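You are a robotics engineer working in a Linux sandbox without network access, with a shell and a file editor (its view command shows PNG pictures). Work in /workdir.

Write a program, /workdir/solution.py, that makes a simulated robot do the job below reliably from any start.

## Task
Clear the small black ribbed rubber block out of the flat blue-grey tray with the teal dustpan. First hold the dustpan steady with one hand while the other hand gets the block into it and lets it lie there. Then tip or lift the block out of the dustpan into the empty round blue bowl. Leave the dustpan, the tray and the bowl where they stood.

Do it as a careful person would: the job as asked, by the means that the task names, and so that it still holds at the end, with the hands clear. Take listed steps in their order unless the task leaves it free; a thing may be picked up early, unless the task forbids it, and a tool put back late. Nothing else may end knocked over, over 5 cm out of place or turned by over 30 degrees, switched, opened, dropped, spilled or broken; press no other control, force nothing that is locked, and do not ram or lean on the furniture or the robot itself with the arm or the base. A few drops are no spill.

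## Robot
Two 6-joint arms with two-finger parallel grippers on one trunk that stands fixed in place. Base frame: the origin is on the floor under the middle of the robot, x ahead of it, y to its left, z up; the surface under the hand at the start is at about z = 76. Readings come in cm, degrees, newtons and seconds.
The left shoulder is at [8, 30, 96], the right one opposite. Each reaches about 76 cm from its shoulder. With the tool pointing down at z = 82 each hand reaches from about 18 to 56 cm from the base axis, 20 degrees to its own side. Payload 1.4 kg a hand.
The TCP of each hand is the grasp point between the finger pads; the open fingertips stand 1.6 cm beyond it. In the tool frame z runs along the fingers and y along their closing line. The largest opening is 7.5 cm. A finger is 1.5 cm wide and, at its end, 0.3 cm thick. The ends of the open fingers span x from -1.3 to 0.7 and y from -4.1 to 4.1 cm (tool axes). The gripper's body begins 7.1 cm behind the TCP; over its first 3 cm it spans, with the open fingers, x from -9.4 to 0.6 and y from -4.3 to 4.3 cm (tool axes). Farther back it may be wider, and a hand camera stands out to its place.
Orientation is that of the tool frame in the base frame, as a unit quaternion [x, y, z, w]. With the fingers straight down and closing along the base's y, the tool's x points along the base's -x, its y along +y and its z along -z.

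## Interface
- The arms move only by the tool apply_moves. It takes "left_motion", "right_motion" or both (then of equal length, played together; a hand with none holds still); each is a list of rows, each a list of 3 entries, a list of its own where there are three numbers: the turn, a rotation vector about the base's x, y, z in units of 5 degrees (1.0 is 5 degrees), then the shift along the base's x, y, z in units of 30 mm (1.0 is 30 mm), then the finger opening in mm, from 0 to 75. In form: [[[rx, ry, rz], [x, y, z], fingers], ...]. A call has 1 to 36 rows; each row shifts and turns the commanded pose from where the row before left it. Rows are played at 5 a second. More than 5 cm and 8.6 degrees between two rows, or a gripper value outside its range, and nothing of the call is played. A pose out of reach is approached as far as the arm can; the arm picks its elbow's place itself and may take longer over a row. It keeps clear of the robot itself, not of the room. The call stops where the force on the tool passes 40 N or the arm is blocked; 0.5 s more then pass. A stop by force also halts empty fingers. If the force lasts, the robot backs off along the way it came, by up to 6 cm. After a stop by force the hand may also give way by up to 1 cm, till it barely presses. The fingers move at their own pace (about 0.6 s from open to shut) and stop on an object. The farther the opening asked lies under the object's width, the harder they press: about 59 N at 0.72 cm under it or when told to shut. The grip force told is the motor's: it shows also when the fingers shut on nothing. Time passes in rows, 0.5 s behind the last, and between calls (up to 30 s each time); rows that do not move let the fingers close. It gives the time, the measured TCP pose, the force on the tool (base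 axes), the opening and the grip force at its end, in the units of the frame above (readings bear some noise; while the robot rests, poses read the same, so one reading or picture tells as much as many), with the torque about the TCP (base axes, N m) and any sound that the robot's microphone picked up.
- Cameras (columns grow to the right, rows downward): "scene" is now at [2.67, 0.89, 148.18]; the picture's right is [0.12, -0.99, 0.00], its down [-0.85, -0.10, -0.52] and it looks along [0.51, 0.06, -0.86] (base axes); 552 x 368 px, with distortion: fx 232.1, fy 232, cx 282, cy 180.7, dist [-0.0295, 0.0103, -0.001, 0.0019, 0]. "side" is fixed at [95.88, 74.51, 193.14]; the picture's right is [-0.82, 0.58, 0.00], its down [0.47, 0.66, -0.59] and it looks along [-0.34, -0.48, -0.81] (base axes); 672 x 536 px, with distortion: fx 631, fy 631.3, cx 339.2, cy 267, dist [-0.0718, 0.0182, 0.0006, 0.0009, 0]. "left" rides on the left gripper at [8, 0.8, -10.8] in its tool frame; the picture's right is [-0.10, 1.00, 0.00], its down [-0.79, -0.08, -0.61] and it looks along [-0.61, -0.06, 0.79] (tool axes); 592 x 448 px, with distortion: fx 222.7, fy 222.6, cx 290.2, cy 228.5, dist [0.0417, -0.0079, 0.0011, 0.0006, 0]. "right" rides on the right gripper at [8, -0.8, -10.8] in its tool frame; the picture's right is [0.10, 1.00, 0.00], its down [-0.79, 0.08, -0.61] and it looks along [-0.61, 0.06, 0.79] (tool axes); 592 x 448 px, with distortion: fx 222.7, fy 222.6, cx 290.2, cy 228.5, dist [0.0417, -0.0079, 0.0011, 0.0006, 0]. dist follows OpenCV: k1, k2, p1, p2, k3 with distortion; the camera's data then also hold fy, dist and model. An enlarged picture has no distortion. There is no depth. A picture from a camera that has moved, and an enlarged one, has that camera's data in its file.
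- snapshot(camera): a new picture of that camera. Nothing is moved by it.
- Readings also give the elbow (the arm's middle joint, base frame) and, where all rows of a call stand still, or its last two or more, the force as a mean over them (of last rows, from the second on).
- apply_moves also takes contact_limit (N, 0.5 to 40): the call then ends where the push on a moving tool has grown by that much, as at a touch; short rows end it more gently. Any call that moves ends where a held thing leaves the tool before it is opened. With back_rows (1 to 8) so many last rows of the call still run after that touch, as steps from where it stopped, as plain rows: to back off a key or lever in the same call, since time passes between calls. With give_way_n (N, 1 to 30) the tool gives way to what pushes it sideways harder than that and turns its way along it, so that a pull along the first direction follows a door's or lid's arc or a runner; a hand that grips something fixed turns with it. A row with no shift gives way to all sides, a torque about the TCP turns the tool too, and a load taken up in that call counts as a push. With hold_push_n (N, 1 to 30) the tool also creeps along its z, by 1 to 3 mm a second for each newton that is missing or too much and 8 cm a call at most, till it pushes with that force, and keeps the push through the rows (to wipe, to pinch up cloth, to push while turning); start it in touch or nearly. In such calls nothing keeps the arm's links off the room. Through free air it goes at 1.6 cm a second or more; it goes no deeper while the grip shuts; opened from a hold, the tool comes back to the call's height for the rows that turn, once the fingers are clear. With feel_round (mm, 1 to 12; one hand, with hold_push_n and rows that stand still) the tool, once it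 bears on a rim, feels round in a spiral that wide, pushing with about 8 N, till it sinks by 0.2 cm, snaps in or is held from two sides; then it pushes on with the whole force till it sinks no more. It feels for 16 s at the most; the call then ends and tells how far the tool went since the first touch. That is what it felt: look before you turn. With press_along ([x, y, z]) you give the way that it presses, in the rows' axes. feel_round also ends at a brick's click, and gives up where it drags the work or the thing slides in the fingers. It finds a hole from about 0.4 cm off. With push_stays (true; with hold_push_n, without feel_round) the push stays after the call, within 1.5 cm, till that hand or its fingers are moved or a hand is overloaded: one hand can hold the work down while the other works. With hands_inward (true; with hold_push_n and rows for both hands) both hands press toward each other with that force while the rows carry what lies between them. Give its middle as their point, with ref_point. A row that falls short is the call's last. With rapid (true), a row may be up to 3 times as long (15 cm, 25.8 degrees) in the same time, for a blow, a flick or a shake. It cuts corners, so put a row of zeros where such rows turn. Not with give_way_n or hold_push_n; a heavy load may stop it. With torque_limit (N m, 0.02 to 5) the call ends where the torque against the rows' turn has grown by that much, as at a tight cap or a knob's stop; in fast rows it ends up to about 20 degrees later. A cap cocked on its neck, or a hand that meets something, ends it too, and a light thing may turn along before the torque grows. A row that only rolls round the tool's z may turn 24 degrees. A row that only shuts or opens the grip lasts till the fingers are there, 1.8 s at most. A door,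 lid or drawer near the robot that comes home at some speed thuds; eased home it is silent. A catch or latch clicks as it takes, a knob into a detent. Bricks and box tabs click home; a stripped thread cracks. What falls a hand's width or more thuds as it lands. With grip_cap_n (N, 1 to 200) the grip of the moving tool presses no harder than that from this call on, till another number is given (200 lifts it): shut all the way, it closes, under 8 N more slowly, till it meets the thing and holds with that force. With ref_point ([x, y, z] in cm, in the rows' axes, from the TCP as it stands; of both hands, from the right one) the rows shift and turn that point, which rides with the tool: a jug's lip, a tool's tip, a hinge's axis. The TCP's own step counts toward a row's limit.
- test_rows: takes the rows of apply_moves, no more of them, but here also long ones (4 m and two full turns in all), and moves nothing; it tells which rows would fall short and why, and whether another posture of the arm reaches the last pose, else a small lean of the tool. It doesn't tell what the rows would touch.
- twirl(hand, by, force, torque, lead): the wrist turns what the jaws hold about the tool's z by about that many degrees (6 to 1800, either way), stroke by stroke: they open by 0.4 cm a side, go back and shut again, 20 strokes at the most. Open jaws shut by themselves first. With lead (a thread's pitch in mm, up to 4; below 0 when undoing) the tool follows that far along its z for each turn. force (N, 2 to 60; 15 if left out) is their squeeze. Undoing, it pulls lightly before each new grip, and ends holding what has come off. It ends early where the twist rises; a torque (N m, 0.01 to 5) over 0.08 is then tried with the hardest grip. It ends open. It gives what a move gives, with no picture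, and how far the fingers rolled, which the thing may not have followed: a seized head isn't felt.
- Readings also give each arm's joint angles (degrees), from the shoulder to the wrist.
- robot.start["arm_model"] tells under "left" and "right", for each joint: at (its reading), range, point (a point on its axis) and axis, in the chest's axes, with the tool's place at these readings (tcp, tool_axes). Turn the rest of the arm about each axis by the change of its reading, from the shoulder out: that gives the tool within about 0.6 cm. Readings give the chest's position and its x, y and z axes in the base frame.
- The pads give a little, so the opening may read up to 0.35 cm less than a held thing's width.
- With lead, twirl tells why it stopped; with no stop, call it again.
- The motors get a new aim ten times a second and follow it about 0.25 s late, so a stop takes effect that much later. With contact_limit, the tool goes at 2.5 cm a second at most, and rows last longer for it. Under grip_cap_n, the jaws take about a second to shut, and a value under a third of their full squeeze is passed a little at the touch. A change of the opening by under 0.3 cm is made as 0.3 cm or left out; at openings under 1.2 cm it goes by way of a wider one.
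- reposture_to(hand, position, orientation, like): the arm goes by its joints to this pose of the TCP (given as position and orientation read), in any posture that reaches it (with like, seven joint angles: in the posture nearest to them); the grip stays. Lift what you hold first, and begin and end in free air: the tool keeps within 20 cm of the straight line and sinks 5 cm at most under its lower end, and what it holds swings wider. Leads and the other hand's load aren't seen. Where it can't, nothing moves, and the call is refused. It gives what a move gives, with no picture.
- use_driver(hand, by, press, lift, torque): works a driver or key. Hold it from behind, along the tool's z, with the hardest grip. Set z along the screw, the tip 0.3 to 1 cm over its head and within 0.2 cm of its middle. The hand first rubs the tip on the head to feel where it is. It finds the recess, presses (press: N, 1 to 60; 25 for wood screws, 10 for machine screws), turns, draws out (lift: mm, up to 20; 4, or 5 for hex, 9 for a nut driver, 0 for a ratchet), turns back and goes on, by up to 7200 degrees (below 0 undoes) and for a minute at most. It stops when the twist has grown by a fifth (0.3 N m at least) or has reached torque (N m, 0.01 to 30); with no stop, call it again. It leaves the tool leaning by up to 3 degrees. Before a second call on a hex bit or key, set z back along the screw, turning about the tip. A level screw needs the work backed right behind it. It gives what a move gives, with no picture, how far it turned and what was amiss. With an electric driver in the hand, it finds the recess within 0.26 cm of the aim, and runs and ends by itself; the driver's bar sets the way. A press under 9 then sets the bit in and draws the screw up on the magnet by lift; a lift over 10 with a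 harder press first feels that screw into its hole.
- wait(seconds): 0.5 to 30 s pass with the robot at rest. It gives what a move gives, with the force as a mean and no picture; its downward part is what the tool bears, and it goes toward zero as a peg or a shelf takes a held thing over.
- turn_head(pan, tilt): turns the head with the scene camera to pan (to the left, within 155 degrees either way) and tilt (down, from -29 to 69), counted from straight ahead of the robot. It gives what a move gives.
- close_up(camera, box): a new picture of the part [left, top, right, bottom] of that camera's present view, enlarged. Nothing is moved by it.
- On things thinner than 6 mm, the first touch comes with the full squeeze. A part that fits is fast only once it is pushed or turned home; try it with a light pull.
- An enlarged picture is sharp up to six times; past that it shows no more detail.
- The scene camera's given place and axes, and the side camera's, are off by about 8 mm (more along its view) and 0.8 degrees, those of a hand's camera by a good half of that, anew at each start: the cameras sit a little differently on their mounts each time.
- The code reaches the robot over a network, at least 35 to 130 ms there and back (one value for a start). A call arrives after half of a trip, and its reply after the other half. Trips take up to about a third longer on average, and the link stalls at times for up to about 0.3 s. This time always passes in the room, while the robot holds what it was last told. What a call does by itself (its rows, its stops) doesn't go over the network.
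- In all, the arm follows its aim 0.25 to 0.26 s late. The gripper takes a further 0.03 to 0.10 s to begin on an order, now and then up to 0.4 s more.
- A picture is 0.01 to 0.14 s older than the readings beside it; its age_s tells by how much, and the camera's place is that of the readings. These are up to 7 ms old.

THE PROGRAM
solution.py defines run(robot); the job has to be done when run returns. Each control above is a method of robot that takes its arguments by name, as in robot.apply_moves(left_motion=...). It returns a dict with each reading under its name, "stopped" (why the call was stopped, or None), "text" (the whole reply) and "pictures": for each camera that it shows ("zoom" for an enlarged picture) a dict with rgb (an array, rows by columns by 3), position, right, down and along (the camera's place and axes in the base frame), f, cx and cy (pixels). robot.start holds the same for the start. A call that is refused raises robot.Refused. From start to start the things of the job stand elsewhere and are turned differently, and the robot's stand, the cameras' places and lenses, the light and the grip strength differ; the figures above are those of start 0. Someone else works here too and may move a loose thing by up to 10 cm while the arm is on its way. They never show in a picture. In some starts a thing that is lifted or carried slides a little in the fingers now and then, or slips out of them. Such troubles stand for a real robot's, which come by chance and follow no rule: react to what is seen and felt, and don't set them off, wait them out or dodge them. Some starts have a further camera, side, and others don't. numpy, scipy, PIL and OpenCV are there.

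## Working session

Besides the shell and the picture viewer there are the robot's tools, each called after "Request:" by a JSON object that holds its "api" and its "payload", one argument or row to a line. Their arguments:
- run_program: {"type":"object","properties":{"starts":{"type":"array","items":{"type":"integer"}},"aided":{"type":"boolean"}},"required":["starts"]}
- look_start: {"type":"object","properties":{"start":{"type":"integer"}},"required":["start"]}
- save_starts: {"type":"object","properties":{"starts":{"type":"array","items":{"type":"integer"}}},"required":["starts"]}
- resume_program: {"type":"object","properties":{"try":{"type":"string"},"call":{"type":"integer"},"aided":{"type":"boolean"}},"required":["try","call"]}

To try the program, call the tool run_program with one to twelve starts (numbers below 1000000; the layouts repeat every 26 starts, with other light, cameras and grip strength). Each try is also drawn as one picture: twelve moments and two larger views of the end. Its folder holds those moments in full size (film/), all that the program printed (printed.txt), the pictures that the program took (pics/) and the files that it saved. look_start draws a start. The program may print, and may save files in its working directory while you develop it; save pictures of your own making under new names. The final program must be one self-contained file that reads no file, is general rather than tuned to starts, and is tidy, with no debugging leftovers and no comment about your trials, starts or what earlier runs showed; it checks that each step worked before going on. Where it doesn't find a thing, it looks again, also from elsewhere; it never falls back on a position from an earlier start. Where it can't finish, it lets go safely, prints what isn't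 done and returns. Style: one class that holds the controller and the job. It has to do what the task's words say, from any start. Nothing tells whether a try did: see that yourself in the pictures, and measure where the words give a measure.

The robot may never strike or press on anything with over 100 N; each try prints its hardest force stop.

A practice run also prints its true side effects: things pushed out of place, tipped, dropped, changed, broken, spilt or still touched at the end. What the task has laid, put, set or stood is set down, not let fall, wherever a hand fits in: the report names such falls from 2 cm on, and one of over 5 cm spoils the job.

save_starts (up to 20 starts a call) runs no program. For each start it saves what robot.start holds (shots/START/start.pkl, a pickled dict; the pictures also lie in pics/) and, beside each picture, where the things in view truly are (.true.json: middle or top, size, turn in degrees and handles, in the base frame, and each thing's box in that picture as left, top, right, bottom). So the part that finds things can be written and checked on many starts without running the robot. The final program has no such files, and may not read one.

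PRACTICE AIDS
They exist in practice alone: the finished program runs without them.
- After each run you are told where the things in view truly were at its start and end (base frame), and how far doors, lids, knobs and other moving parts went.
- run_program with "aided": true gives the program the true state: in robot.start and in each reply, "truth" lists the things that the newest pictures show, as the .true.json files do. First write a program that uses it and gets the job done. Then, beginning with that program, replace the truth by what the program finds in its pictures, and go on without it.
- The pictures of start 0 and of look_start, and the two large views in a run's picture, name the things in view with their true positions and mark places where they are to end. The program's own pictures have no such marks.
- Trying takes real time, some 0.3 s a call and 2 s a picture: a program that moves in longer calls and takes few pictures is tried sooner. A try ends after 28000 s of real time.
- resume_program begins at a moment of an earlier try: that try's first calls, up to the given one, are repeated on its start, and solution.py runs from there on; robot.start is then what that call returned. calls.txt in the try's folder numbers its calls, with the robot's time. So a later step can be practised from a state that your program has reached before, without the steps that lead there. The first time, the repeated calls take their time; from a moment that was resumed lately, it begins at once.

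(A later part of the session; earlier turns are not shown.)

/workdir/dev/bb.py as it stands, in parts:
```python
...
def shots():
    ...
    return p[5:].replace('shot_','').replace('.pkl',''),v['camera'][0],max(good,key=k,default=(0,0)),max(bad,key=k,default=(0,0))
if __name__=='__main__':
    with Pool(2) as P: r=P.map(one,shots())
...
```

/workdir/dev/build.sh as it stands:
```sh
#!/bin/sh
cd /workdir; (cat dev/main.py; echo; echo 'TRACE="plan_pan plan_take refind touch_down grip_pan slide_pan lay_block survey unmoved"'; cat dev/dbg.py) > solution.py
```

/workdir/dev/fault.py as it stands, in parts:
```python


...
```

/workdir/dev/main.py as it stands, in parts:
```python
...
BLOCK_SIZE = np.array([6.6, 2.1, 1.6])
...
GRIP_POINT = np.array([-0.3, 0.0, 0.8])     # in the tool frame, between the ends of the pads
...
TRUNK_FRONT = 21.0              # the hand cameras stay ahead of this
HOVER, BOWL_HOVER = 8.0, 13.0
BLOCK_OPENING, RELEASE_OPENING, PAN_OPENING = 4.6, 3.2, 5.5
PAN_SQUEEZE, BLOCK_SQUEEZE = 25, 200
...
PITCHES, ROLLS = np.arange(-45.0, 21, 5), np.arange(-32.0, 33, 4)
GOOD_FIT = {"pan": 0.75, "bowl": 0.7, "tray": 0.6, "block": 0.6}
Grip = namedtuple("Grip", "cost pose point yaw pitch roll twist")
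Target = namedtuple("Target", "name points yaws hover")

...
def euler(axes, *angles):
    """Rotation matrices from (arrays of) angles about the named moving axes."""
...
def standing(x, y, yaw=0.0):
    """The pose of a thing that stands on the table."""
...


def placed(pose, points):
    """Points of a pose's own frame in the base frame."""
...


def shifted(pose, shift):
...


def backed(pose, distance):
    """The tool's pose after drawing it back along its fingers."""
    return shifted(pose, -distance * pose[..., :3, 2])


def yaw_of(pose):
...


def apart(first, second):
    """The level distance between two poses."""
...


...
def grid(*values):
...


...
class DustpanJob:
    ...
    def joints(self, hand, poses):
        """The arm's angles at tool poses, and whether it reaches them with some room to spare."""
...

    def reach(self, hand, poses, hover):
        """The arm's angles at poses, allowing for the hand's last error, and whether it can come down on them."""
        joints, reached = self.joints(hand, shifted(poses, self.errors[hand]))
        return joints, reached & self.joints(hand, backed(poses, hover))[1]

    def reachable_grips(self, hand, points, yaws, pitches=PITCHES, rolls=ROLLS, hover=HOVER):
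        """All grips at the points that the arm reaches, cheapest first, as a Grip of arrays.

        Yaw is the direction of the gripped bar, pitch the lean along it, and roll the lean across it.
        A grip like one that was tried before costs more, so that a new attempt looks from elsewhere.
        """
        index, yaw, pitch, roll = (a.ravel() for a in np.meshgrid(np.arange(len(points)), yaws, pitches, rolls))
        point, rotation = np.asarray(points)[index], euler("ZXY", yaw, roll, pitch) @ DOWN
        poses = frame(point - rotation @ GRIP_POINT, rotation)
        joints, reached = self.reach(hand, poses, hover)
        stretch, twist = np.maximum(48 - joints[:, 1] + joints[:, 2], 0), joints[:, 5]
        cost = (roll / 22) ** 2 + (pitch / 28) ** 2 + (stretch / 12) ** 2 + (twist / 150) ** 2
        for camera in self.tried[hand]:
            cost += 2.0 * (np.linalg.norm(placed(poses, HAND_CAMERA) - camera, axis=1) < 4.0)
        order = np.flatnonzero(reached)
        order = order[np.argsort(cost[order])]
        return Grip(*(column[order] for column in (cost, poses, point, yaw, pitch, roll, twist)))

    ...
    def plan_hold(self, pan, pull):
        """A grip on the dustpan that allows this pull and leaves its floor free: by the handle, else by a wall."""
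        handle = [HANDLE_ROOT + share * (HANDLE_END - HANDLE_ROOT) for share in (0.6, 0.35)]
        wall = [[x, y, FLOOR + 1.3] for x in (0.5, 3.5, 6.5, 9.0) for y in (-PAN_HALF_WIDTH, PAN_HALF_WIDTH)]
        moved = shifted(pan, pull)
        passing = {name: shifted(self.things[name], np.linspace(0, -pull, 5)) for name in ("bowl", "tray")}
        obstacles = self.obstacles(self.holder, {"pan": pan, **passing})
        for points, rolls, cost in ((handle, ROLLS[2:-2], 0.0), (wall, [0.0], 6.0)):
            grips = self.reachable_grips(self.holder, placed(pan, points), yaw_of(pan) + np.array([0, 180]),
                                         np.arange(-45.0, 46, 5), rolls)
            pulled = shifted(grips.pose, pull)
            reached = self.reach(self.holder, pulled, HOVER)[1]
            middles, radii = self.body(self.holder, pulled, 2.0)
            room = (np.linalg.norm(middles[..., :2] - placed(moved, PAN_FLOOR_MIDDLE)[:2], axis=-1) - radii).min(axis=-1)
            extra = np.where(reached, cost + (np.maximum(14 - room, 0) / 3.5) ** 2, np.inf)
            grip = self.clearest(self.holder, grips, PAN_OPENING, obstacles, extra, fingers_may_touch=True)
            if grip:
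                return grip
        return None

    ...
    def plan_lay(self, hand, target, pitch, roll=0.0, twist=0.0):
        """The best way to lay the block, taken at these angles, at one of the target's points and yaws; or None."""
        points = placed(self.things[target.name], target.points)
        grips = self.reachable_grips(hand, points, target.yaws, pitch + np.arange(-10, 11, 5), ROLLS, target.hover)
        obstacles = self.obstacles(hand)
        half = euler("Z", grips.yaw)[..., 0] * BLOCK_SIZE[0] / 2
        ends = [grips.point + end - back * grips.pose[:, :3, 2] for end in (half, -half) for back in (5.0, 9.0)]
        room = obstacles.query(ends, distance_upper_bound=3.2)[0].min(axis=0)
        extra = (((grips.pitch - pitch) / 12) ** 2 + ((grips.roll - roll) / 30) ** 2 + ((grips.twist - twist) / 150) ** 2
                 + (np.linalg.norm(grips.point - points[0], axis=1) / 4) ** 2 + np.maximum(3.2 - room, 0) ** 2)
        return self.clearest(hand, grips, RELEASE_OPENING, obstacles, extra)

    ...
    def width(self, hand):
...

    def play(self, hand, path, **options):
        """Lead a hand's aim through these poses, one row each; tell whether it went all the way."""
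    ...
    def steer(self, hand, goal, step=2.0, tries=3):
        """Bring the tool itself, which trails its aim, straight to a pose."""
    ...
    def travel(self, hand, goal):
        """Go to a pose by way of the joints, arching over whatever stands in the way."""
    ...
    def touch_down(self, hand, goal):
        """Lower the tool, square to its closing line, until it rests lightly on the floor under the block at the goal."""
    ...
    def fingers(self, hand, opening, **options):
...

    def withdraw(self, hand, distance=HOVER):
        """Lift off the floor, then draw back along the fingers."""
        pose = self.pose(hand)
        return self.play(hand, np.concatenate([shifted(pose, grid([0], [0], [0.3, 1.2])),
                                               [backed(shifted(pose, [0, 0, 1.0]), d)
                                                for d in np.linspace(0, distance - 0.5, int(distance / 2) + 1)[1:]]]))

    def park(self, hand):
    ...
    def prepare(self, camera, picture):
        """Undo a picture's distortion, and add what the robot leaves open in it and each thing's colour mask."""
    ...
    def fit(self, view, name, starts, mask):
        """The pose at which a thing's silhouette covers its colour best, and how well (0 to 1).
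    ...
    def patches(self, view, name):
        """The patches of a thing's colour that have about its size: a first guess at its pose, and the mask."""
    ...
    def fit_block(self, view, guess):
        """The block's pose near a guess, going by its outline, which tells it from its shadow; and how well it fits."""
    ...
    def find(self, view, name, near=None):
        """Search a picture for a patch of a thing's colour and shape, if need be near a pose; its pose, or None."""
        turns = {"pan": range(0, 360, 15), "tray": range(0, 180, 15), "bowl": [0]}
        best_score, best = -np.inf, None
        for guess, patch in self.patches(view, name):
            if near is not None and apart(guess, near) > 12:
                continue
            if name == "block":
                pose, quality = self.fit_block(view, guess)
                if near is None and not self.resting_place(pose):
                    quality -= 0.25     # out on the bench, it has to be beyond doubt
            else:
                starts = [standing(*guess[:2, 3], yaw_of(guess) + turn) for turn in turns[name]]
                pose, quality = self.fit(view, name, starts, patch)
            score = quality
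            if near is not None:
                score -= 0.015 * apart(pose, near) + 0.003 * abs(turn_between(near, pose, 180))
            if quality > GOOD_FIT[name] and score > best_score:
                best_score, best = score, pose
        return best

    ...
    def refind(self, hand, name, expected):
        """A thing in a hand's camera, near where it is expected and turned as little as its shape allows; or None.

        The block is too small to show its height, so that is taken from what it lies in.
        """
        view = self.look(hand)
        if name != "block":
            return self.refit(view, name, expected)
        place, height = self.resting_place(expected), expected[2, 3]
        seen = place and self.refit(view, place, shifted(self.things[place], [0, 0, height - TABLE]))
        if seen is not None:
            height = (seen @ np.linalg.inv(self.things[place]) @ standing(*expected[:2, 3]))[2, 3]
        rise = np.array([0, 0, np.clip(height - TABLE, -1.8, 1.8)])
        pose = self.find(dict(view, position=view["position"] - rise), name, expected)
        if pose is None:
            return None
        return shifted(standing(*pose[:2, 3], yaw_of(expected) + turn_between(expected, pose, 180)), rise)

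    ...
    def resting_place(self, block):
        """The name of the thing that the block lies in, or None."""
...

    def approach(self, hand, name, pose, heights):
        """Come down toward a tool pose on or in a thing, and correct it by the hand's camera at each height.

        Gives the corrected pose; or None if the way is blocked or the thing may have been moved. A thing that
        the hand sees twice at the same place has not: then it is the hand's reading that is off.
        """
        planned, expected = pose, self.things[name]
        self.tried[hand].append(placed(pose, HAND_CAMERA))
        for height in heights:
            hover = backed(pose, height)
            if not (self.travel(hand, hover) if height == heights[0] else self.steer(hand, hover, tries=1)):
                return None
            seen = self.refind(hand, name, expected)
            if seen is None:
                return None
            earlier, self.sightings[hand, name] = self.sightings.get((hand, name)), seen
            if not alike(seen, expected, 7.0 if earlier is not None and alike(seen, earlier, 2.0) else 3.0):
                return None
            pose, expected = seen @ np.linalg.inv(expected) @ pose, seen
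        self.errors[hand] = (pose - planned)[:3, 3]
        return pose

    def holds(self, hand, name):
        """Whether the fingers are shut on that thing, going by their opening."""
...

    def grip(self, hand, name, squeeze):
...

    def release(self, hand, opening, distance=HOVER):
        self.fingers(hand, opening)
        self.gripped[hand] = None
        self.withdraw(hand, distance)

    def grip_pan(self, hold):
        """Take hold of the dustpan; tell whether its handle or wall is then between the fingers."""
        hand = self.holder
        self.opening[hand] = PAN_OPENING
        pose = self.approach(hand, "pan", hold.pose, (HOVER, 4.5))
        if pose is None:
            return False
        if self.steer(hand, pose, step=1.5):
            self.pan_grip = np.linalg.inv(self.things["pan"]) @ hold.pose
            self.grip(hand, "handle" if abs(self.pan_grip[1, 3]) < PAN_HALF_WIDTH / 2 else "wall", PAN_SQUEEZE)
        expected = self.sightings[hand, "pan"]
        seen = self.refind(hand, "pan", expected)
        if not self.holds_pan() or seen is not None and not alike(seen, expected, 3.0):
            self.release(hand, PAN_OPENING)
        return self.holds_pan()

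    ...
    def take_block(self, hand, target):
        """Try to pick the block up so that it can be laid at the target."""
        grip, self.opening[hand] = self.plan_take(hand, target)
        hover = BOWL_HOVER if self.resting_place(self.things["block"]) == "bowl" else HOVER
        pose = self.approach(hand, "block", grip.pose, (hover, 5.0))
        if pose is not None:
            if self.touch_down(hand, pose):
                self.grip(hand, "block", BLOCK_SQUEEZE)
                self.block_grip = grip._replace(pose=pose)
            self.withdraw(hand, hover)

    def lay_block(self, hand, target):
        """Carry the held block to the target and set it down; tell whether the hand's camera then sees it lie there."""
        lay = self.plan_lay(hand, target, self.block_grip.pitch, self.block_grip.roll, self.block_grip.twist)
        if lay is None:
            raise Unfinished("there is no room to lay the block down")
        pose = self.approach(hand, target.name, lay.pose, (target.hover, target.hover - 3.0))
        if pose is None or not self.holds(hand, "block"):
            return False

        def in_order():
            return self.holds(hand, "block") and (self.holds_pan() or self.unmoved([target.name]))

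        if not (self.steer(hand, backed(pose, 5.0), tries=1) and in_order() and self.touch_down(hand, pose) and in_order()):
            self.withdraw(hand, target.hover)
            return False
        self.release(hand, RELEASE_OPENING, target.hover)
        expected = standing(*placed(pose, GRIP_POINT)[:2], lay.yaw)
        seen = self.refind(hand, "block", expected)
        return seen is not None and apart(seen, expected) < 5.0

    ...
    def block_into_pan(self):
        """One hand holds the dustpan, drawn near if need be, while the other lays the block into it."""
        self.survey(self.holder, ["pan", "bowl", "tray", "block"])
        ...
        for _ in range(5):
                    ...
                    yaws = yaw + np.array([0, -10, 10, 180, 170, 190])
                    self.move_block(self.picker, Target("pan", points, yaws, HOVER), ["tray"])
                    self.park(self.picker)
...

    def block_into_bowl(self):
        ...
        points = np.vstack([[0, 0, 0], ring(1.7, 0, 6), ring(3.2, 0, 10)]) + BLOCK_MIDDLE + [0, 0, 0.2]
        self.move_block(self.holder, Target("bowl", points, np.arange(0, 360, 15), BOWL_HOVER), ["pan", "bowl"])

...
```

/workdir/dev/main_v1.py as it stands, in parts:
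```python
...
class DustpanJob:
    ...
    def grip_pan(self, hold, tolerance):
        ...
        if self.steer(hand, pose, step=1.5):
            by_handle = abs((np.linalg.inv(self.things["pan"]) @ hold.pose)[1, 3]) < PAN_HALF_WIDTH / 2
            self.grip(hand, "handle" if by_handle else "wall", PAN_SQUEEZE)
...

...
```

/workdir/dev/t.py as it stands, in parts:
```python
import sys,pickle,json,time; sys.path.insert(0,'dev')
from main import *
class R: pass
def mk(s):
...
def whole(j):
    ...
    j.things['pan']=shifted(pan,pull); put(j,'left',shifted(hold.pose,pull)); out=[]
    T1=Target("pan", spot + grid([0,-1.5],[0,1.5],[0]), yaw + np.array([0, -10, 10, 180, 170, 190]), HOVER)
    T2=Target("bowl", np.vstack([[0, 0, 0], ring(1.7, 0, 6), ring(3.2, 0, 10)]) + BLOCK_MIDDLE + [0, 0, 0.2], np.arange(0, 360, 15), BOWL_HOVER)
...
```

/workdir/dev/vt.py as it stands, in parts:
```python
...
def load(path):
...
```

```bash
cd /workdir; python - <<'E'
p='dev/main.py'; s=open(p).read()
def rep(a,b,n=1):
    global s
    assert s.count(a)==n,(a,s.count(a)); s=s.replace(a,b)
rep('''HOVER, BOWL_HOVER = 8.0, 13.0
''','''HOVER, NEAR = 8.0, 5.0          # a hand looks from this far back along its fingers before it comes down
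BOWL_RISE = 7.0                 # and from this much higher over the bowl, so that the block clears its rim
''')
rep('''"name points yaws hover"''','''"name points yaws rise"''')
rep('''def backed(pose, distance):
    """The tool's pose after drawing it back along its fingers."""
    return shifted(pose, -distance * pose[..., :3, 2])
''','''def backed(pose, distance, rise=0.0):
    """The tool's pose after drawing it back along its fingers and raising it."""
    return shifted(pose, [0, 0, rise] - distance * pose[..., :3, 2])
''')
rep('''    def reach(self, hand, poses, hover):''','''    def reach(self, hand, poses, rise=0.0):''')
rep('''self.joints(hand, backed(poses, hover))[1]''','''self.joints(hand, backed(poses, HOVER, rise))[1]''')
rep('''rolls=ROLLS, hover=HOVER):''','''rolls=ROLLS, rise=0.0):''')
rep('''self.reach(hand, poses, hover)''','''self.reach(hand, poses, rise)''')
rep('''self.reach(self.holder, pulled, HOVER)[1]''','''self.reach(self.holder, pulled)[1]''')
rep('''ROLLS, target.hover)
        obstacles = self.obstacles(hand)
        half = euler("Z", grips.yaw)[..., 0] * BLOCK_SIZE[0] / 2
        ends = [grips.point + end - back * grips.pose[:, :3, 2] for end in (half, -half) for back in (5.0, 9.0)]
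        room = obstacles.query(ends, distance_upper_bound=3.2)[0].min(axis=0)
''','''ROLLS, target.rise)
        obstacles = self.obstacles(hand)
        way = placed(np.linspace(backed(grips.pose, 0.0, 2.5), backed(grips.pose, NEAR, target.rise), 3), GRIP_POINT)
        half = euler("Z", grips.yaw)[..., 0] * BLOCK_SIZE[0] / 2
        room = obstacles.query(np.vstack([way + half, way - half]), distance_upper_bound=3.2)[0].min(axis=0)
''')
rep('''    def withdraw(self, hand, distance=HOVER):
        """Lift off the floor, then draw back along the fingers."""
        pose = self.pose(hand)
        return self.play(hand, np.concatenate([shifted(pose, grid([0], [0], [0.3, 1.2])),
                                               [backed(shifted(pose, [0, 0, 1.0]), d)
                                                for d in np.linspace(0, distance - 0.5, int(distance / 2) + 1)[1:]]]))
''','''    def withdraw(self, hand, rise=0.0):
        """Lift off the floor, then draw back the way the hand came."""
        pose = self.pose(hand)
        way = np.linspace(backed(pose, 0.0, 1.2), backed(pose, HOVER - 0.5, rise + 1.0), int((HOVER + rise) / 2) + 1)
        return self.play(hand, np.concatenate([[backed(pose, 0.0, 0.3)], way]))
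''')
rep('''        best_score, best = -np.inf, None
        for guess, patch in self.patches(view, name):
            if near is not None and apart(guess, near) > 12:
                continue
            if name''','''        guesses = list(self.patches(view, name))
        if near is not None:    # next to the dustpan's black lip, the block makes no patch of its own
            guesses = [(guess, patch) for guess, patch in guesses if apart(guess, near) < 12]
            guesses += [(shifted(near, shift), None) for shift in grid([-1.4, 1.4], [-1.4, 1.4], [0])]
        best_score, best = -np.inf, None
        for guess, patch in guesses:
            if name''')
rep('''        """Search a picture for a patch of a thing's colour and shape, if need be near a pose; its pose, or None."""''',
    '''        """Search a picture for a thing's colour and shape, for the block also near a pose; its pose, or None."""''')
rep('''    def approach(self, hand, name, pose, heights):
        """Come down toward a tool pose on or in a thing, and correct it by the hand's camera at each height.
''','''    def approach(self, hand, name, pose, rise=0.0):
        """Come down toward a tool pose on or in a thing, and correct it twice by the hand's camera.
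''')
rep('''        for height in heights:
            hover = backed(pose, height)
            if not (self.travel(hand, hover) if height == heights[0] else self.steer(hand, hover, tries=1)):
''','''        for distance in (HOVER, NEAR):
            hover = backed(pose, distance, rise)
            if not (self.travel(hand, hover) if distance == HOVER else self.steer(hand, hover, tries=1)):
''')
rep('''    def release(self, hand, opening, distance=HOVER):''','''    def release(self, hand, opening, rise=0.0):''')
rep('''        self.withdraw(hand, distance)
''','''        self.withdraw(hand, rise)
''')
rep('''hold.pose, (HOVER, 4.5))''','''hold.pose)''')
rep('''        hover = BOWL_HOVER if self.resting_place(self.things["block"]) == "bowl" else HOVER
        pose = self.approach(hand, "block", grip.pose, (hover, 5.0))
        if pose is not None:
            if self.touch_down(hand, pose):
                self.grip(hand, "block", BLOCK_SQUEEZE)
                self.block_grip = grip._replace(pose=pose)
            self.withdraw(hand, hover)
''','''        rise = BOWL_RISE if self.resting_place(self.things["block"]) == "bowl" else 0.0
        pose = self.approach(hand, "block", grip.pose, rise)
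        if pose is None:
            return
        if self.touch_down(hand, pose):
            self.grip(hand, "block", BLOCK_SQUEEZE)
            self.block_grip = grip._replace(pose=pose)
            if self.width(hand) > BLOCK_SIZE[1] + 0.05:     # a rim is between the fingers as well
                return self.release(hand, RELEASE_OPENING, rise)
        self.withdraw(hand, rise)
''')
rep('''lay.pose, (target.hover, target.hover - 3.0))''','''lay.pose, target.rise)''')
rep('''        if not (self.steer(hand, backed(pose, 5.0), tries=1) and in_order() and self.touch_down(hand, pose) and in_order()):
            self.withdraw(hand, target.hover)
            return False
        self.release(hand, RELEASE_OPENING, target.hover)
''','''        if not (self.steer(hand, backed(pose, NEAR, target.rise), tries=1) and in_order()):
            return False
        if not (self.touch_down(hand, pose) and in_order()):
            self.withdraw(hand, target.rise)
            return False
        self.release(hand, RELEASE_OPENING, target.rise)
''')
rep('''Target("pan", points, yaws, HOVER)''','''Target("pan", points, yaws, 0.0)''')
rep('''np.arange(0, 360, 15), BOWL_HOVER)''','''np.arange(0, 360, 15), BOWL_RISE)''')
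open(p,'w').write(s)
p='dev/t.py'; s=open(p).read()
s=s.replace('190]), HOVER)','190]), 0.0)').replace('BOWL_HOVER','BOWL_RISE')
open(p,'w').write(s)
E
cat > /tmp/t_old.py <<'E'
import sys; sys.path.insert(0,'dev')
src=open('dev/t.py').read().replace('from main import','from main_v5 import').replace('190]), 0.0)','190]), HOVER)').replace('BOWL_RISE','BOWL_HOVER')
exec(src)
E
python dev/t.py $(seq 0 25) > /tmp/new.txt & python /tmp/t_old.py $(seq 0 25) > /tmp/old.txt; wait; paste -d'\n' /tmp/old.txt /tmp/new.txt | sed 's/^\([0-9]*\) ([^)]*)/\1/'
```

```text
0 [-6.8  4. ] [ 6. -5.] 120 (c2.9 [49, -25] y-90 p10 r0 t-87) 4.6 (c2.1 [51, -4] y300 p10 r8 t-82) (c6.2 [51, -4] y-60 p-25 r4 t-23) 4.6 (c4.7 [60, 26] y330 p-20 r4 t-25) 6.2/8.8s
0 [-6.8  4. ] [ 6. -5.] 120 (c2.9 [49, -25] y-90 p10 r0 t-87) 4.6 (c2.1 [51, -4] y300 p10 r8 t-82) (c4.1 [51, -4] y-60 p-25 r4 t-23) 4.6 (c2.7 [54, 27] y15 p-25 r0 t18) 6.3/9.0s
1 [0. 0.] [ 6. -5.] 120 (c3.1 [44, -25] y-90 p10 r0 t-87) 4.6 (c2.3 [53, -8] y300 p10 r8 t-77) (c9.4 [53, -7] y-60 p-25 r12 t-23) 4.6 (c4.6 [57, 27] y0 p-20 r4 t4) 4.5/7.2s
1 [0. 0.] [ 6. -5.] 120 (c3.1 [44, -25] y-90 p10 r0 t-87) 4.6 (c2.3 [53, -8] y300 p10 r8 t-77) (c6.5 [53, -8] y-60 p-30 r8 t-22) 4.6 (c2.9 [52, 29] y330 p-25 r4 t-28) 4.4/7.1s
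2 [-6.8  6. ] [ 6.  -2.5] 120 (c1.9 [49, -30] y-90 p10 r0 t-81) 4.6 (c1.1 [51, -4] y290 p10 r4 t-92) (c4.1 [51, -4] y-70 p-20 r12 t-33) 4.6 (c2.0 [53, 24] y330 p-10 r4 t-21) 5.3/7.6s
2 [-6.8  6. ] [ 6.  -2.5] 120 (c1.9 [49, -30] y-90 p10 r0 t-81) 4.6 (c1.1 [51, -4] y290 p10 r4 t-92) (c4.1 [51, -4] y-70 p-20 r12 t-33) 4.6 (c2.0 [53, 24] y330 p-10 r4 t-21) 5.2/7.5s
3 [-10.2   6. ] [ 3.  -2.5] 20 (c2.2 [54, -30] y-90 p-10 r0 t-89) 4.6 (c1.7 [50, -4] y20 p-10 r16 t-7) (c3.5 [50, -4] y20 p-15 r-12 t57) 4.6 (c1.5 [55, 23] y0 p-10 r-4 t8) 3.6/4.9s
3 [-10.2   6. ] [ 3.  -2.5] 20 (c2.4 [54, -30] y-90 p-10 r0 t-89) 4.6 (c1.9 [50, -4] y20 p-10 r16 t-7) (c3.8 [50, -4] y20 p-15 r-12 t57) 4.6 (c1.6 [55, 24] y60 p-10 r-4 t65) 3.6/4.9s
4 [-6.8  4. ] [ 6. -5.] 120 (c2.9 [49, -25] y-90 p10 r0 t-87) 4.6 (c2.1 [51, -4] y300 p10 r8 t-82) (c5.7 [51, -4] y-60 p-25 r4 t-23) 4.6 (c4.6 [60, 26] y345 p-20 r4 t-10) 5.2/7.6s
4 [-6.8  4. ] [ 6. -5.] 120 (c2.9 [49, -25] y-90 p10 r0 t-87) 4.6 (c2.1 [51, -4] y300 p10 r8 t-82) (c4.1 [51, -4] y-60 p-25 r4 t-23) 4.6 (c2.7 [54, 28] y345 p-25 r4 t-12) 5.1/7.7s
5 [-6.8  4. ] [ 6. -5.] 120 (c2.9 [49, -25] y-90 p10 r0 t-87) 4.6 (c2.1 [51, -4] y300 p10 r8 t-82) (c4.3 [51, -4] y-60 p-20 r12 t-23) 4.6 (c2.0 [52, 31] y15 p-10 r4 t14) 6.6/8.8s
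5 [-6.8  4. ] [ 6. -5.] 120 (c2.9 [49, -25] y-90 p10 r0 t-87) 4.6 (c2.1 [51, -4] y300 p10 r8 t-82) (c3.6 [51, -4] y-60 p-25 r4 t-23) 4.6 (c3.0 [48, 32] y345 p-25 r0 t-17) 6.6/8.8s
6 [-11.5   2. ] [4.5 2.5] 100 (c2.3 [54, -30] y-90 p20 r0 t-78) 4.6 (c1.0 [50, -4] y280 p20 r0 t-101) (c3.4 [50, -4] y-80 p-20 r8 t-42) 4.6 (c1.9 [53, 26] y315 p-10 r4 t-38) 3.2/5.2s
6 [-11.5   2. ] [4.5 2.5] 100 (c2.3 [54, -30] y-90 p20 r0 t-78) 4.6 (c1.0 [50, -4] y280 p20 r0 t-101) (c3.4 [50, -4] y-80 p-20 r8 t-42) 4.6 (c1.9 [53, 26] y315 p-10 r4 t-38) 3.2/5.2s
7 [-6.8  4. ] [ 6. -5.] 120 (c2.9 [49, -25] y-90 p10 r0 t-87) 4.6 (c2.1 [51, -4] y300 p10 r8 t-82) (c4.2 [51, -4] y-60 p-20 r12 t-23) 4.6 (c1.9 [55, 26] y315 p-10 r4 t-39) 5.2/7.8s
7 [-6.8  4. ] [ 6. -5.] 120 (c2.9 [49, -25] y-90 p10 r0 t-87) 4.6 (c2.1 [51, -4] y300 p10 r8 t-82) (c3.5 [51, -4] y-60 p-25 r4 t-23) 4.6 (c3.2 [51, 29] y345 p-25 r0 t-13) 5.2/7.9s
8 [-11.4   4. ] [ 3.  -2.5] 20 (c4.8 [59, -25] y90 p-20 r-8 t87) 4.6 (c3.9 [54, -2] y20 p-20 r20 t-12) (c5.9 [54, -2] y20 p-15 r-16 t52) 4.6 (c2.0 [58, 27] y75 p-5 r-8 t75) 1.8/3.6s
8 [-11.4   4. ] [ 3.  -2.5] 20 (c4.9 [59, -25] y90 p-20 r-8 t87) 4.6 (c3.9 [54, -2] y20 p-20 r20 t-12) (c5.7 [54, -2] y20 p-25 r-8 t54) 4.6 (c2.8 [53, 28] y15 p-25 r-4 t17) 1.8/3.8s
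9 [-6.8  6. ] [ 6.  -2.5] 120 (c1.9 [49, -30] y-90 p10 r0 t-80) 4.6 (c1.1 [51, -4] y290 p10 r4 t-92) (c4.1 [51, -4] y-70 p-20 r12 t-33) 4.6 (c2.0 [51, 24] y315 p-10 r4 t-35) 5.9/8.2s
9 [-6.8  6. ] [ 6.  -2.5] 120 (c1.9 [49, -30] y-90 p10 r0 t-80) 4.6 (c1.1 [51, -4] y290 p10 r4 t-92) (c4.1 [51, -4] y-70 p-20 r12 t-33) 4.6 (c2.0 [51, 24] y315 p-10 r4 t-35) 6.0/8.5s
10 [-10.6   2. ] [ 6.  -2.5] 120 (c2.9 [54, -25] y-90 p10 r0 t-87) 4.6 (c2.1 [53, -4] y290 p10 r8 t-92) (c4.5 [53, -4] y-70 p-20 r12 t-34) 4.6 (c2.0 [54, 28] y0 p-10 r4 t3) 3.2/5.1s
10 [-10.6   2. ] [ 6.  -2.5] 120 (c2.9 [54, -25] y-90 p10 r0 t-87) 4.6 (c2.1 [53, -4] y290 p10 r8 t-92) (c4.0 [53, -4] y-70 p-25 r8 t-34) 4.6 (c3.3 [51, 29] y330 p-25 r4 t-29) 3.3/5.4s
11 [-10.2   0. ] [ 4.5 -2.5] 120 (c2.9 [49, -30] y-90 p10 r0 t-81) 4.6 (c2.2 [52, -4] y300 p10 r8 t-81) (c5.3 [51, -3] y-60 p-20 r8 t-24) 4.6 (c1.9 [54, 29] y330 p-10 r4 t-27) 3.5/5.7s
11 [-10.2   0. ] [ 4.5 -2.5] 120 (c2.9 [49, -30] y-90 p10 r0 t-81) 4.6 (c2.2 [52, -4] y300 p10 r8 t-81) (c4.0 [52, -4] y-60 p-25 r4 t-23) 4.6 (c3.0 [50, 28] y345 p-25 r4 t-13) 3.5/5.9s
12 [-12.2   4. ] [3.  2.5] 100 (c1.8 [54, -30] y-90 p10 r0 t-81) 4.6 (c0.9 [48, -2] y290 p15 r0 t-95) (c2.2 [48, -2] y-70 p-15 r4 t-32) 4.6 (c1.2 [51, 27] y345 p-5 r0 t-10) 3.2/4.9s
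12 [-12.2   4. ] [3.  2.5] 100 (c1.8 [54, -30] y-90 p10 r0 t-81) 4.6 (c0.9 [48, -2] y290 p15 r0 t-95) (c2.2 [48, -2] y-70 p-15 r4 t-32) 4.6 (c1.2 [51, 27] y345 p-5 r0 t-10) 3.2/5.1s
13 [0. 0.] [ 4.5 -5. ] 100 (c4.2 [44, -20] y-90 p0 r0 t-99) 4.6 (c3.3 [52, -3] y290 p5 r8 t-95) (c3.9 [52, -3] y-70 p-20 r8 t-34) 4.6 (c1.9 [51, 37] y0 p-10 r4 t-7) 3.3/5.6s
13 [0. 0.] [ 4.5 -5. ] 100 (c4.2 [44, -20] y-90 p0 r0 t-99) 4.6 (c3.3 [52, -3] y290 p5 r8 t-95) (c3.6 [52, -3] y-70 p-25 r4 t-34) 4.6 (c3.3 [46, 37] y345 p-20 r0 t-25) 3.3/5.5s
14 [-6.8  6. ] [ 6.  -2.5] 120 (c1.9 [49, -30] y-90 p10 r0 t-81) 4.6 (c1.1 [51, -4] y290 p10 r4 t-92) (c5.7 [51, -4] y-70 p-25 r8 t-33) 4.6 (c4.0 [59, 28] y345 p-20 r0 t-12) 6.0/8.4s
14 [-6.8  6. ] [ 6.  -2.5] 120 (c1.9 [49, -30] y-90 p10 r0 t-81) 4.6 (c1.1 [51, -4] y290 p10 r4 t-92) (c4.3 [51, -4] y-70 p-25 r8 t-33) 4.6 (c2.7 [59, 28] y330 p-25 r0 t-27) 5.9/8.4s
15 [-6.8  0. ] [ 6. -5.] 120 (c2.4 [49, -25] y-90 p10 r0 t-87) 4.6 (c1.6 [51, -8] y300 p10 r4 t-77) (c7.5 [51, -7] y-60 p-25 r8 t-21) 4.6 (c4.6 [58, 24] y330 p-20 r4 t-23) 4.2/6.8s
15 [-6.8  0. ] [ 6. -5.] 120 (c2.4 [49, -25] y-90 p10 r0 t-87) 4.6 (c1.6 [51, -8] y300 p10 r4 t-77) (c5.0 [51, -8] y-60 p-30 r4 t-20) 4.6 (c2.8 [52, 27] y330 p-25 r0 t-26) 4.3/7.0s
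16 [-6.8  6. ] [ 6.  -2.5] 120 (c1.9 [49, -30] y-90 p10 r0 t-81) 4.6 (c1.1 [51, -4] y290 p10 r4 t-92) (c4.1 [51, -4] y-70 p-20 r12 t-33) 4.6 (c2.0 [54, 24] y330 p-10 r4 t-21) 6.2/8.4s
16 [-6.8  6. ] [ 6.  -2.5] 120 (c1.9 [49, -30] y-90 p10 r0 t-81) 4.6 (c1.1 [51, -4] y290 p10 r4 t-92) (c3.8 [51, -4] y-70 p-25 r8 t-33) 4.6 (c3.0 [50, 26] y345 p-25 r4 t-10) 6.1/8.5s
17 [0. 0.] [ 6. -5.] 120 (c3.0 [44, -25] y-90 p10 r0 t-87) 4.6 (c2.3 [53, -8] y300 p10 r8 t-77) (c9.3 [53, -7] y-60 p-25 r12 t-23) 4.6 (c4.6 [54, 25] y0 p-20 r4 t6) 3.1/5.4s
17 [0. 0.] [ 6. -5.] 120 (c3.0 [44, -25] y-90 p10 r0 t-87) 4.6 (c2.3 [53, -8] y300 p10 r8 t-77) (c6.5 [53, -8] y-60 p-30 r8 t-22) 4.6 (c2.9 [47, 25] y0 p-25 r4 t7) 3.0/5.9s
18 [-6.8  6. ] [ 6.  -2.5] 120 (c1.9 [49, -30] y-90 p10 r0 t-81) 4.6 (c1.1 [51, -4] y290 p10 r4 t-92) (c5.7 [51, -4] y-70 p-25 r8 t-33) 4.6 (c4.1 [58, 25] y330 p-20 r0 t-24) 5.9/8.0s
18 [-6.8  6. ] [ 6.  -2.5] 120 (c1.9 [49, -30] y-90 p10 r0 t-81) 4.6 (c1.1 [51, -4] y290 p10 r4 t-92) (c4.3 [51, -4] y-70 p-25 r8 t-33) 4.6 (c2.7 [58, 25] y315 p-25 r0 t-39) 5.9/8.3s
19 [-6.8  4. ] [ 6. -5.] 120 (c2.9 [49, -25] y-90 p10 r0 t-87) 4.6 (c2.1 [51, -4] y300 p10 r8 t-82) (c4.2 [51, -4] y-60 p-20 r12 t-23) 4.6 (c2.0 [52, 33] y330 p-10 r4 t-31) 7.0/9.3s
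19 [-6.8  4. ] [ 6. -5.] 120 (c2.9 [49, -25] y-90 p10 r0 t-87) 4.6 (c2.1 [51, -4] y300 p10 r8 t-82) (c3.6 [51, -4] y-60 p-25 r4 t-23) 4.6 (c3.0 [47, 34] y0 p-25 r0 t-5) 7.1/9.5s
20 [-6.8  4. ] [ 6. -5.] 120 (c2.9 [49, -25] y-90 p10 r0 t-87) 4.6 (c2.1 [51, -4] y300 p10 r8 t-82) (c4.3 [51, -4] y-60 p-20 r12 t-23) 4.6 (c2.0 [53, 31] y330 p-10 r4 t-29) 7.3/9.6s
20 [-6.8  4. ] [ 6. -5.] 120 (c2.9 [49, -25] y-90 p10 r0 t-87) 4.6 (c2.1 [51, -4] y300 p10 r8 t-82) (c3.6 [51, -4] y-60 p-25 r4 t-23) 4.6 (c3.3 [48, 31] y0 p-20 r0 t-1) 7.1/9.5s
21 [-13.   2.] [3.  2.5] 100 (c2.1 [54, -30] y-90 p10 r0 t-81) 4.6 (c1.2 [47, -4] y280 p15 r-8 t-103) (c2.6 [47, -4] y-80 p-15 r4 t-40) 4.6 (c1.2 [50, 26] y330 p-5 r0 t-24) 4.1/5.9s
21 [-13.   2.] [3.  2.5] 100 (c2.1 [54, -30] y-90 p10 r0 t-81) 4.6 (c1.2 [47, -4] y280 p15 r-8 t-103) (c2.6 [47, -4] y-80 p-15 r4 t-40) 4.6 (c1.2 [50, 26] y330 p-5 r0 t-24) 4.2/6.2s
22 [-10.2   4. ] [ 3.  -2.5] 20 (c2.0 [54, -30] y-90 p-10 r0 t-89) 4.6 (c1.6 [50, -6] y20 p-10 r16 t-5) (c6.2 [50, -6] y20 p-15 r-16 t59) 4.6 (c3.1 [57, 20] y60 p-5 r-8 t68) 2.8/5.1s
22 [-10.2   4. ] [ 3.  -2.5] 20 (c2.2 [54, -30] y-90 p-10 r0 t-89) 4.6 (c1.7 [50, -6] y20 p-10 r16 t-5) (c5.7 [50, -6] y20 p-20 r-12 t60) 4.6 (c3.0 [55, 20] y30 p-20 r-12 t41) 2.8/4.8s
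23 [-6.8  4. ] [ 6. -5.] 120 (c2.9 [49, -25] y-90 p10 r0 t-87) 4.6 (c2.1 [51, -4] y300 p10 r8 t-82) (c5.4 [51, -4] y-60 p-25 r4 t-23) 4.6 (c3.9 [60, 29] y0 p-20 r-4 t1) 6.9/9.7s
23 [-6.8  4. ] [ 6. -5.] 120 (c2.9 [49, -25] y-90 p10 r0 t-87) 4.6 (c2.1 [51, -4] y300 p10 r8 t-82) (c4.0 [51, -4] y-60 p-25 r4 t-23) 4.6 (c2.7 [60, 29] y345 p-25 r0 t-14) 7.0/9.7s
24 [-13.8   4. ] [6. 0.] 160 (c1.2 [54, -30] y-90 p-5 r0 t-87) 4.6 (c0.6 [49, -1] y330 p-5 r8 t-60) (c2.4 [49, -1] y-30 p-15 r-4 t6) 4.6 (c1.2 [52, 31] y0 p-5 r0 t-1) 0.8/2.5s
24 [-13.8   4. ] [6. 0.] 160 (c1.2 [54, -30] y-90 p-5 r0 t-87) 4.6 (c0.6 [49, -1] y330 p-5 r8 t-60) (c2.4 [49, -1] y-30 p-20 r0 t6) 4.6 (c1.9 [54, 30] y15 p-10 r-4 t13) 0.8/2.6s
25 [-10.2   6. ] [3.  2.5] 100 (c2.7 [54, -30] y-90 p20 r0 t-78) 4.6 (c1.4 [50, 0] y280 p20 r0 t-105) (c5.3 [50, 0] y-80 p-20 r0 t-46) 4.6 (c4.3 [61, 22] y30 p-20 r-12 t38) 2.5/5.3s
25 [-10.2   6. ] [3.  2.5] 100 (c2.7 [54, -30] y-90 p20 r0 t-78) 4.6 (c1.4 [50, 0] y280 p20 r0 t-105) (c3.9 [50, 0] y-80 p-20 r0 t-46) 4.6 (c2.9 [61, 24] y345 p-25 r0 t-9) 2.6/5.1s
```

```bash
cd /workdir; for d in runs/019_* runs/020_*; do echo -n "$d: "; grep -B1 "^unmoved((bowl))" $d/log.txt | grep "fit bowl" | sed 's/.* \([0-9.]*\))$/\1/' | tr '\n' ' '; echo -n " | "; grep -B2 "^unmoved((bowl tray))" $d/log.txt | grep "fit " | sed 's/.*fit \([a-z]*\).* \([0-9.]*\))$/\1 \2/' | tr '\n' ' '; echo; done | cut -c1-220
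cat > /tmp/q.py <<'E'
import sys,glob; sys.path.insert(0,'/workdir/dev')
from t import *
for d in sorted(glob.glob('shots/*')):
    s=d.split('/')[1]; j=mk(s); j.state=dict(j.robot.start)
    v=j.prepare('scene',j.robot.start['pictures']['scene'])
    mask,=v['masks']['bowl']; vv=dict(v,open=v['open']&(mask|~v['tinted']))
    st=[shifted(j.things['bowl'], sh) for sh in grid(*[np.arange(-9, 10, 3)] * 2, [0])]
    print(s,round(j.fit(vv,'bowl',st,mask)[1],2),end='; ')
E
python /tmp/q.py
```

```text
runs/019_start15: 1.00 1.00  | bowl 0.78 tray 0.95 bowl 0.97 tray 0.96 
runs/019_start16: 0.99 0.99  | bowl 0.00 tray 0.96 bowl 0.69 tray 0.98 
runs/019_start17: 0.98 0.98  | bowl 0.79 tray 0.91 
runs/019_start21: 1.00 1.00  | bowl 0.02 tray 0.94 bowl 0.61 tray 0.96 
runs/019_start24: 1.00 1.00  | bowl 0.00 tray 0.95 bowl 0.72 tray 0.97 
runs/019_start4: 0.91 0.93  | bowl 0.44 tray 0.89 
runs/019_start7: 0.99 0.99  | bowl 0.00 tray 0.96 bowl 0.61 tray 0.97 
runs/019_start8: 0.99 0.99  | bowl 0.65 tray 0.94 bowl 0.83 tray 0.95 
runs/020_start0:  | bowl 0.73 tray 0.94 bowl 0.73 tray 0.95 bowl 0.66 tray 0.95 bowl 0.83 tray 0.95 
runs/020_start1:  | bowl 0.55 tray 0.97 bowl 0.67 tray 0.99 bowl 0.77 tray 0.98 
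runs/020_start11: 0.93 0.91  | bowl 0.90 tray 0.92 bowl 0.75 tray 0.94 
runs/020_start2: 0.99 1.00  | bowl 0.82 tray 0.97 bowl 0.57 tray 0.99 
runs/020_start3: 0.97 0.98  | bowl 0.66 tray 0.96 bowl 0.92 tray 0.98 
runs/020_start5: 1.00 1.00  | bowl 0.63 tray 0.95 bowl 0.27 tray 0.97 
runs/020_start6: 0.99 0.99  | bowl 0.55 tray 0.91 bowl 0.72 tray 0.94 
runs/020_start9: 0.79 0.81  | bowl 0.91 tray 0.97 bowl 0.80 tray 0.99 
0 1.0; 1 1.0; 10 0.99; 1000 1.0; 102 0.97; 11 0.98; 12 0.99; 123456 0.99; 13 1.0; 14 1.0; 15 1.0; 16 1.0; 17 0.97; 18 1.0; 19 0.98; 2 1.0; 20 1.0; 21 1.0; 22 1.0; 23 1.0; 24 1.0; 25 1.0; 26 1.0; 3 0.99; 31 1.0; 34 1.0; 37 1.0; 39 0.96; 4 0.99; 5 1.0; 50 0.99; 5003 1.0; 6 0.99; 63 1.0; 7 0.99; 76 0.99; 77777 1.0; 8 1.0; 9 1.0; 999999 1.0; 
```

```bash
cd /workdir; cat > /tmp/fp.py <<'E'
import sys; sys.path.insert(0,'/workdir/dev')
from bb import *
def fp(a):
    p,x,y=a; j,v,d=load(p)
    if v['camera']=='scene': return None
    tr=j.find(v,'block',standing(x,y,0))
    rng=np.random.default_rng(0); best=(0,)
    for _ in range(30):
        g=standing(x+rng.uniform(-14,14),y+rng.uniform(-14,14),rng.uniform(0,180))
        pose,q=j.fit_block(v,g)
        if apart(pose,standing(x,y))>5 and (tr is None or apart(pose,tr)>4.5): best=max(best,(round(float(q),2),*pose[:2,3].round(1).tolist(),round(yaw_of(pose))))
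    return best,p,tr is not None
if __name__=='__main__':
    sh=[s for s in shots() if s[0]>'runs/017']
    print(len(sh))
    with Pool(2) as P: r=[x for x in P.map(fp,sh) if x]
    print(len(r)); [print(x) for x in sorted(r,reverse=True)[:10]]
    print('not found',[x[1] for x in r if not x[2]])
E
time python /tmp/fp.py; grep -B3 "refind(left block.*None" runs/020_start1/log.txt | grep picture | head -3
```

```text
240
175
((0.8, 63.1, -7.7, 96), 'runs/017_start20/shot_064.pkl', True)
((0.78, 60.0, -8.2, 87), 'runs/019_start7/shot_063.pkl', True)
((0.75, 48.9, -9.3, 2), 'runs/017_start19/shot_063.pkl', True)
((0.74, 50.3, -10.2, -3), 'runs/017_start23/shot_060.pkl', True)
((0.73, 64.4, -20.1, 165), 'runs/017_start22/shot_062.pkl', True)
((0.73, 63.9, -5.7, 84), 'runs/017_start20/shot_057.pkl', True)
((0.73, 62.2, -5.3, 82), 'runs/017_start19/shot_061.pkl', True)
((0.73, 56.7, -8.4, 89), 'runs/017_start1/shot_056.pkl', True)
((0.73, 46.5, -11.1, 3), 'runs/017_start15/shot_182.pkl', True)
((0.72, 46.4, -11.0, 3), 'runs/017_start15/shot_180.pkl', True)
not found ['runs/017_start17/shot_099.pkl', 'runs/017_start17/shot_120.pkl', 'runs/020_start9/shot_105.pkl']
    #47 picture left
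    #53 picture left
    #59 picture left
real	0m34.068s
user	1m4.659s
sys	0m2.124s
```

```bash
cd /workdir; python - <<'E'
p='dev/main.py'; s=open(p).read()
def rep(a,b,n=1):
    global s
    assert s.count(a)==n,(a,s.count(a)); s=s.replace(a,b)
rep('''        guesses = list(self.patches(view, name))
        if near is not None:    # next to the dustpan's black lip, the block makes no patch of its own
            guesses = [(guess, patch) for guess, patch in guesses if apart(guess, near) < 12]
            guesses += [(shifted(near, shift), None) for shift in grid([-1.4, 1.4], [-1.4, 1.4], [0])]
        best_score, best = -np.inf, None
        for guess, patch in guesses:
            if name''','''        best_score, best = -np.inf, None
        for guess, patch in self.patches(view, name):
            if near is not None and apart(guess, near) > 12:
                continue
            if name''')
rep('''        """Search a picture for a thing's colour and shape, for the block also near a pose; its pose, or None."""''',
    '''        """Search a picture for a patch of a thing's colour and shape, if need be near a pose; its pose, or None."""''')
rep('''        pose = self.find(dict(view, position=view["position"] - rise), name, expected)
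        if pose is None:
            return None
''','''        view = dict(view, position=view["position"] - rise)
        pose = self.find(view, name, expected)
        if pose is None:        # next to the dustpan's black lip, the block makes no patch of its own
            pose, quality = self.fit_block(view, expected)
            if quality < GOOD_FIT[name] + 0.1:
                return None
''')
rep('''            if self.width(hand) > BLOCK_SIZE[1] + 0.05:     # a rim is between the fingers as well
                return self.release(hand, RELEASE_OPENING, rise)
''','''            if not self.holds(hand, "block") or self.width(hand) > BLOCK_SIZE[1] + 0.05:    # caught a rim
                self.fingers(hand, RELEASE_OPENING)
                self.gripped[hand] = None
''')
open(p,'w').write(s)
E
cat > /tmp/c.py <<'E'
import sys; sys.path.insert(0,'/workdir/dev')
from vt import *
for n in (45,47,51,53,57,59):
    j,v,d=load(f'runs/020_start1/shot_{n:03d}.pkl')
    for e in (standing(56.7,-11.6,134),standing(57.2,-10.1,142)):
        p,q=j.fit_block(v,e); print(n,p[:2,3].round(1),round(yaw_of(p)),round(q,2),end=' | ')
    print()
E
python /tmp/c.py
```

```text
45 [56.9 -9.8] 139 0.79 | 45 [56.7 -9.6] 142 0.8 | 
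47 [56.6 -9.8] 141 0.91 | 47 [56.4 -9.7] 141 0.92 | 
51 [57.2 -9.8] 139 0.82 | 51 [56.9 -9.6] 142 0.84 | 
53 [56.6 -9.9] 141 0.92 | 53 [56.6 -9.9] 142 0.92 | 
57 [56.9 -9.7] 142 0.82 | 57 [56.8 -9.6] 142 0.83 | 
59 [56.6 -9.8] 141 0.91 | 59 [56.4 -9.6] 141 0.92 | 
```

```bash
cd /workdir; sh dev/build.sh; echo "SEED=1" >> solution.py; cat dev/fault.py >> solution.py; python -c "import ast;ast.parse(open('solution.py').read())"
```

```text
(no output)
```

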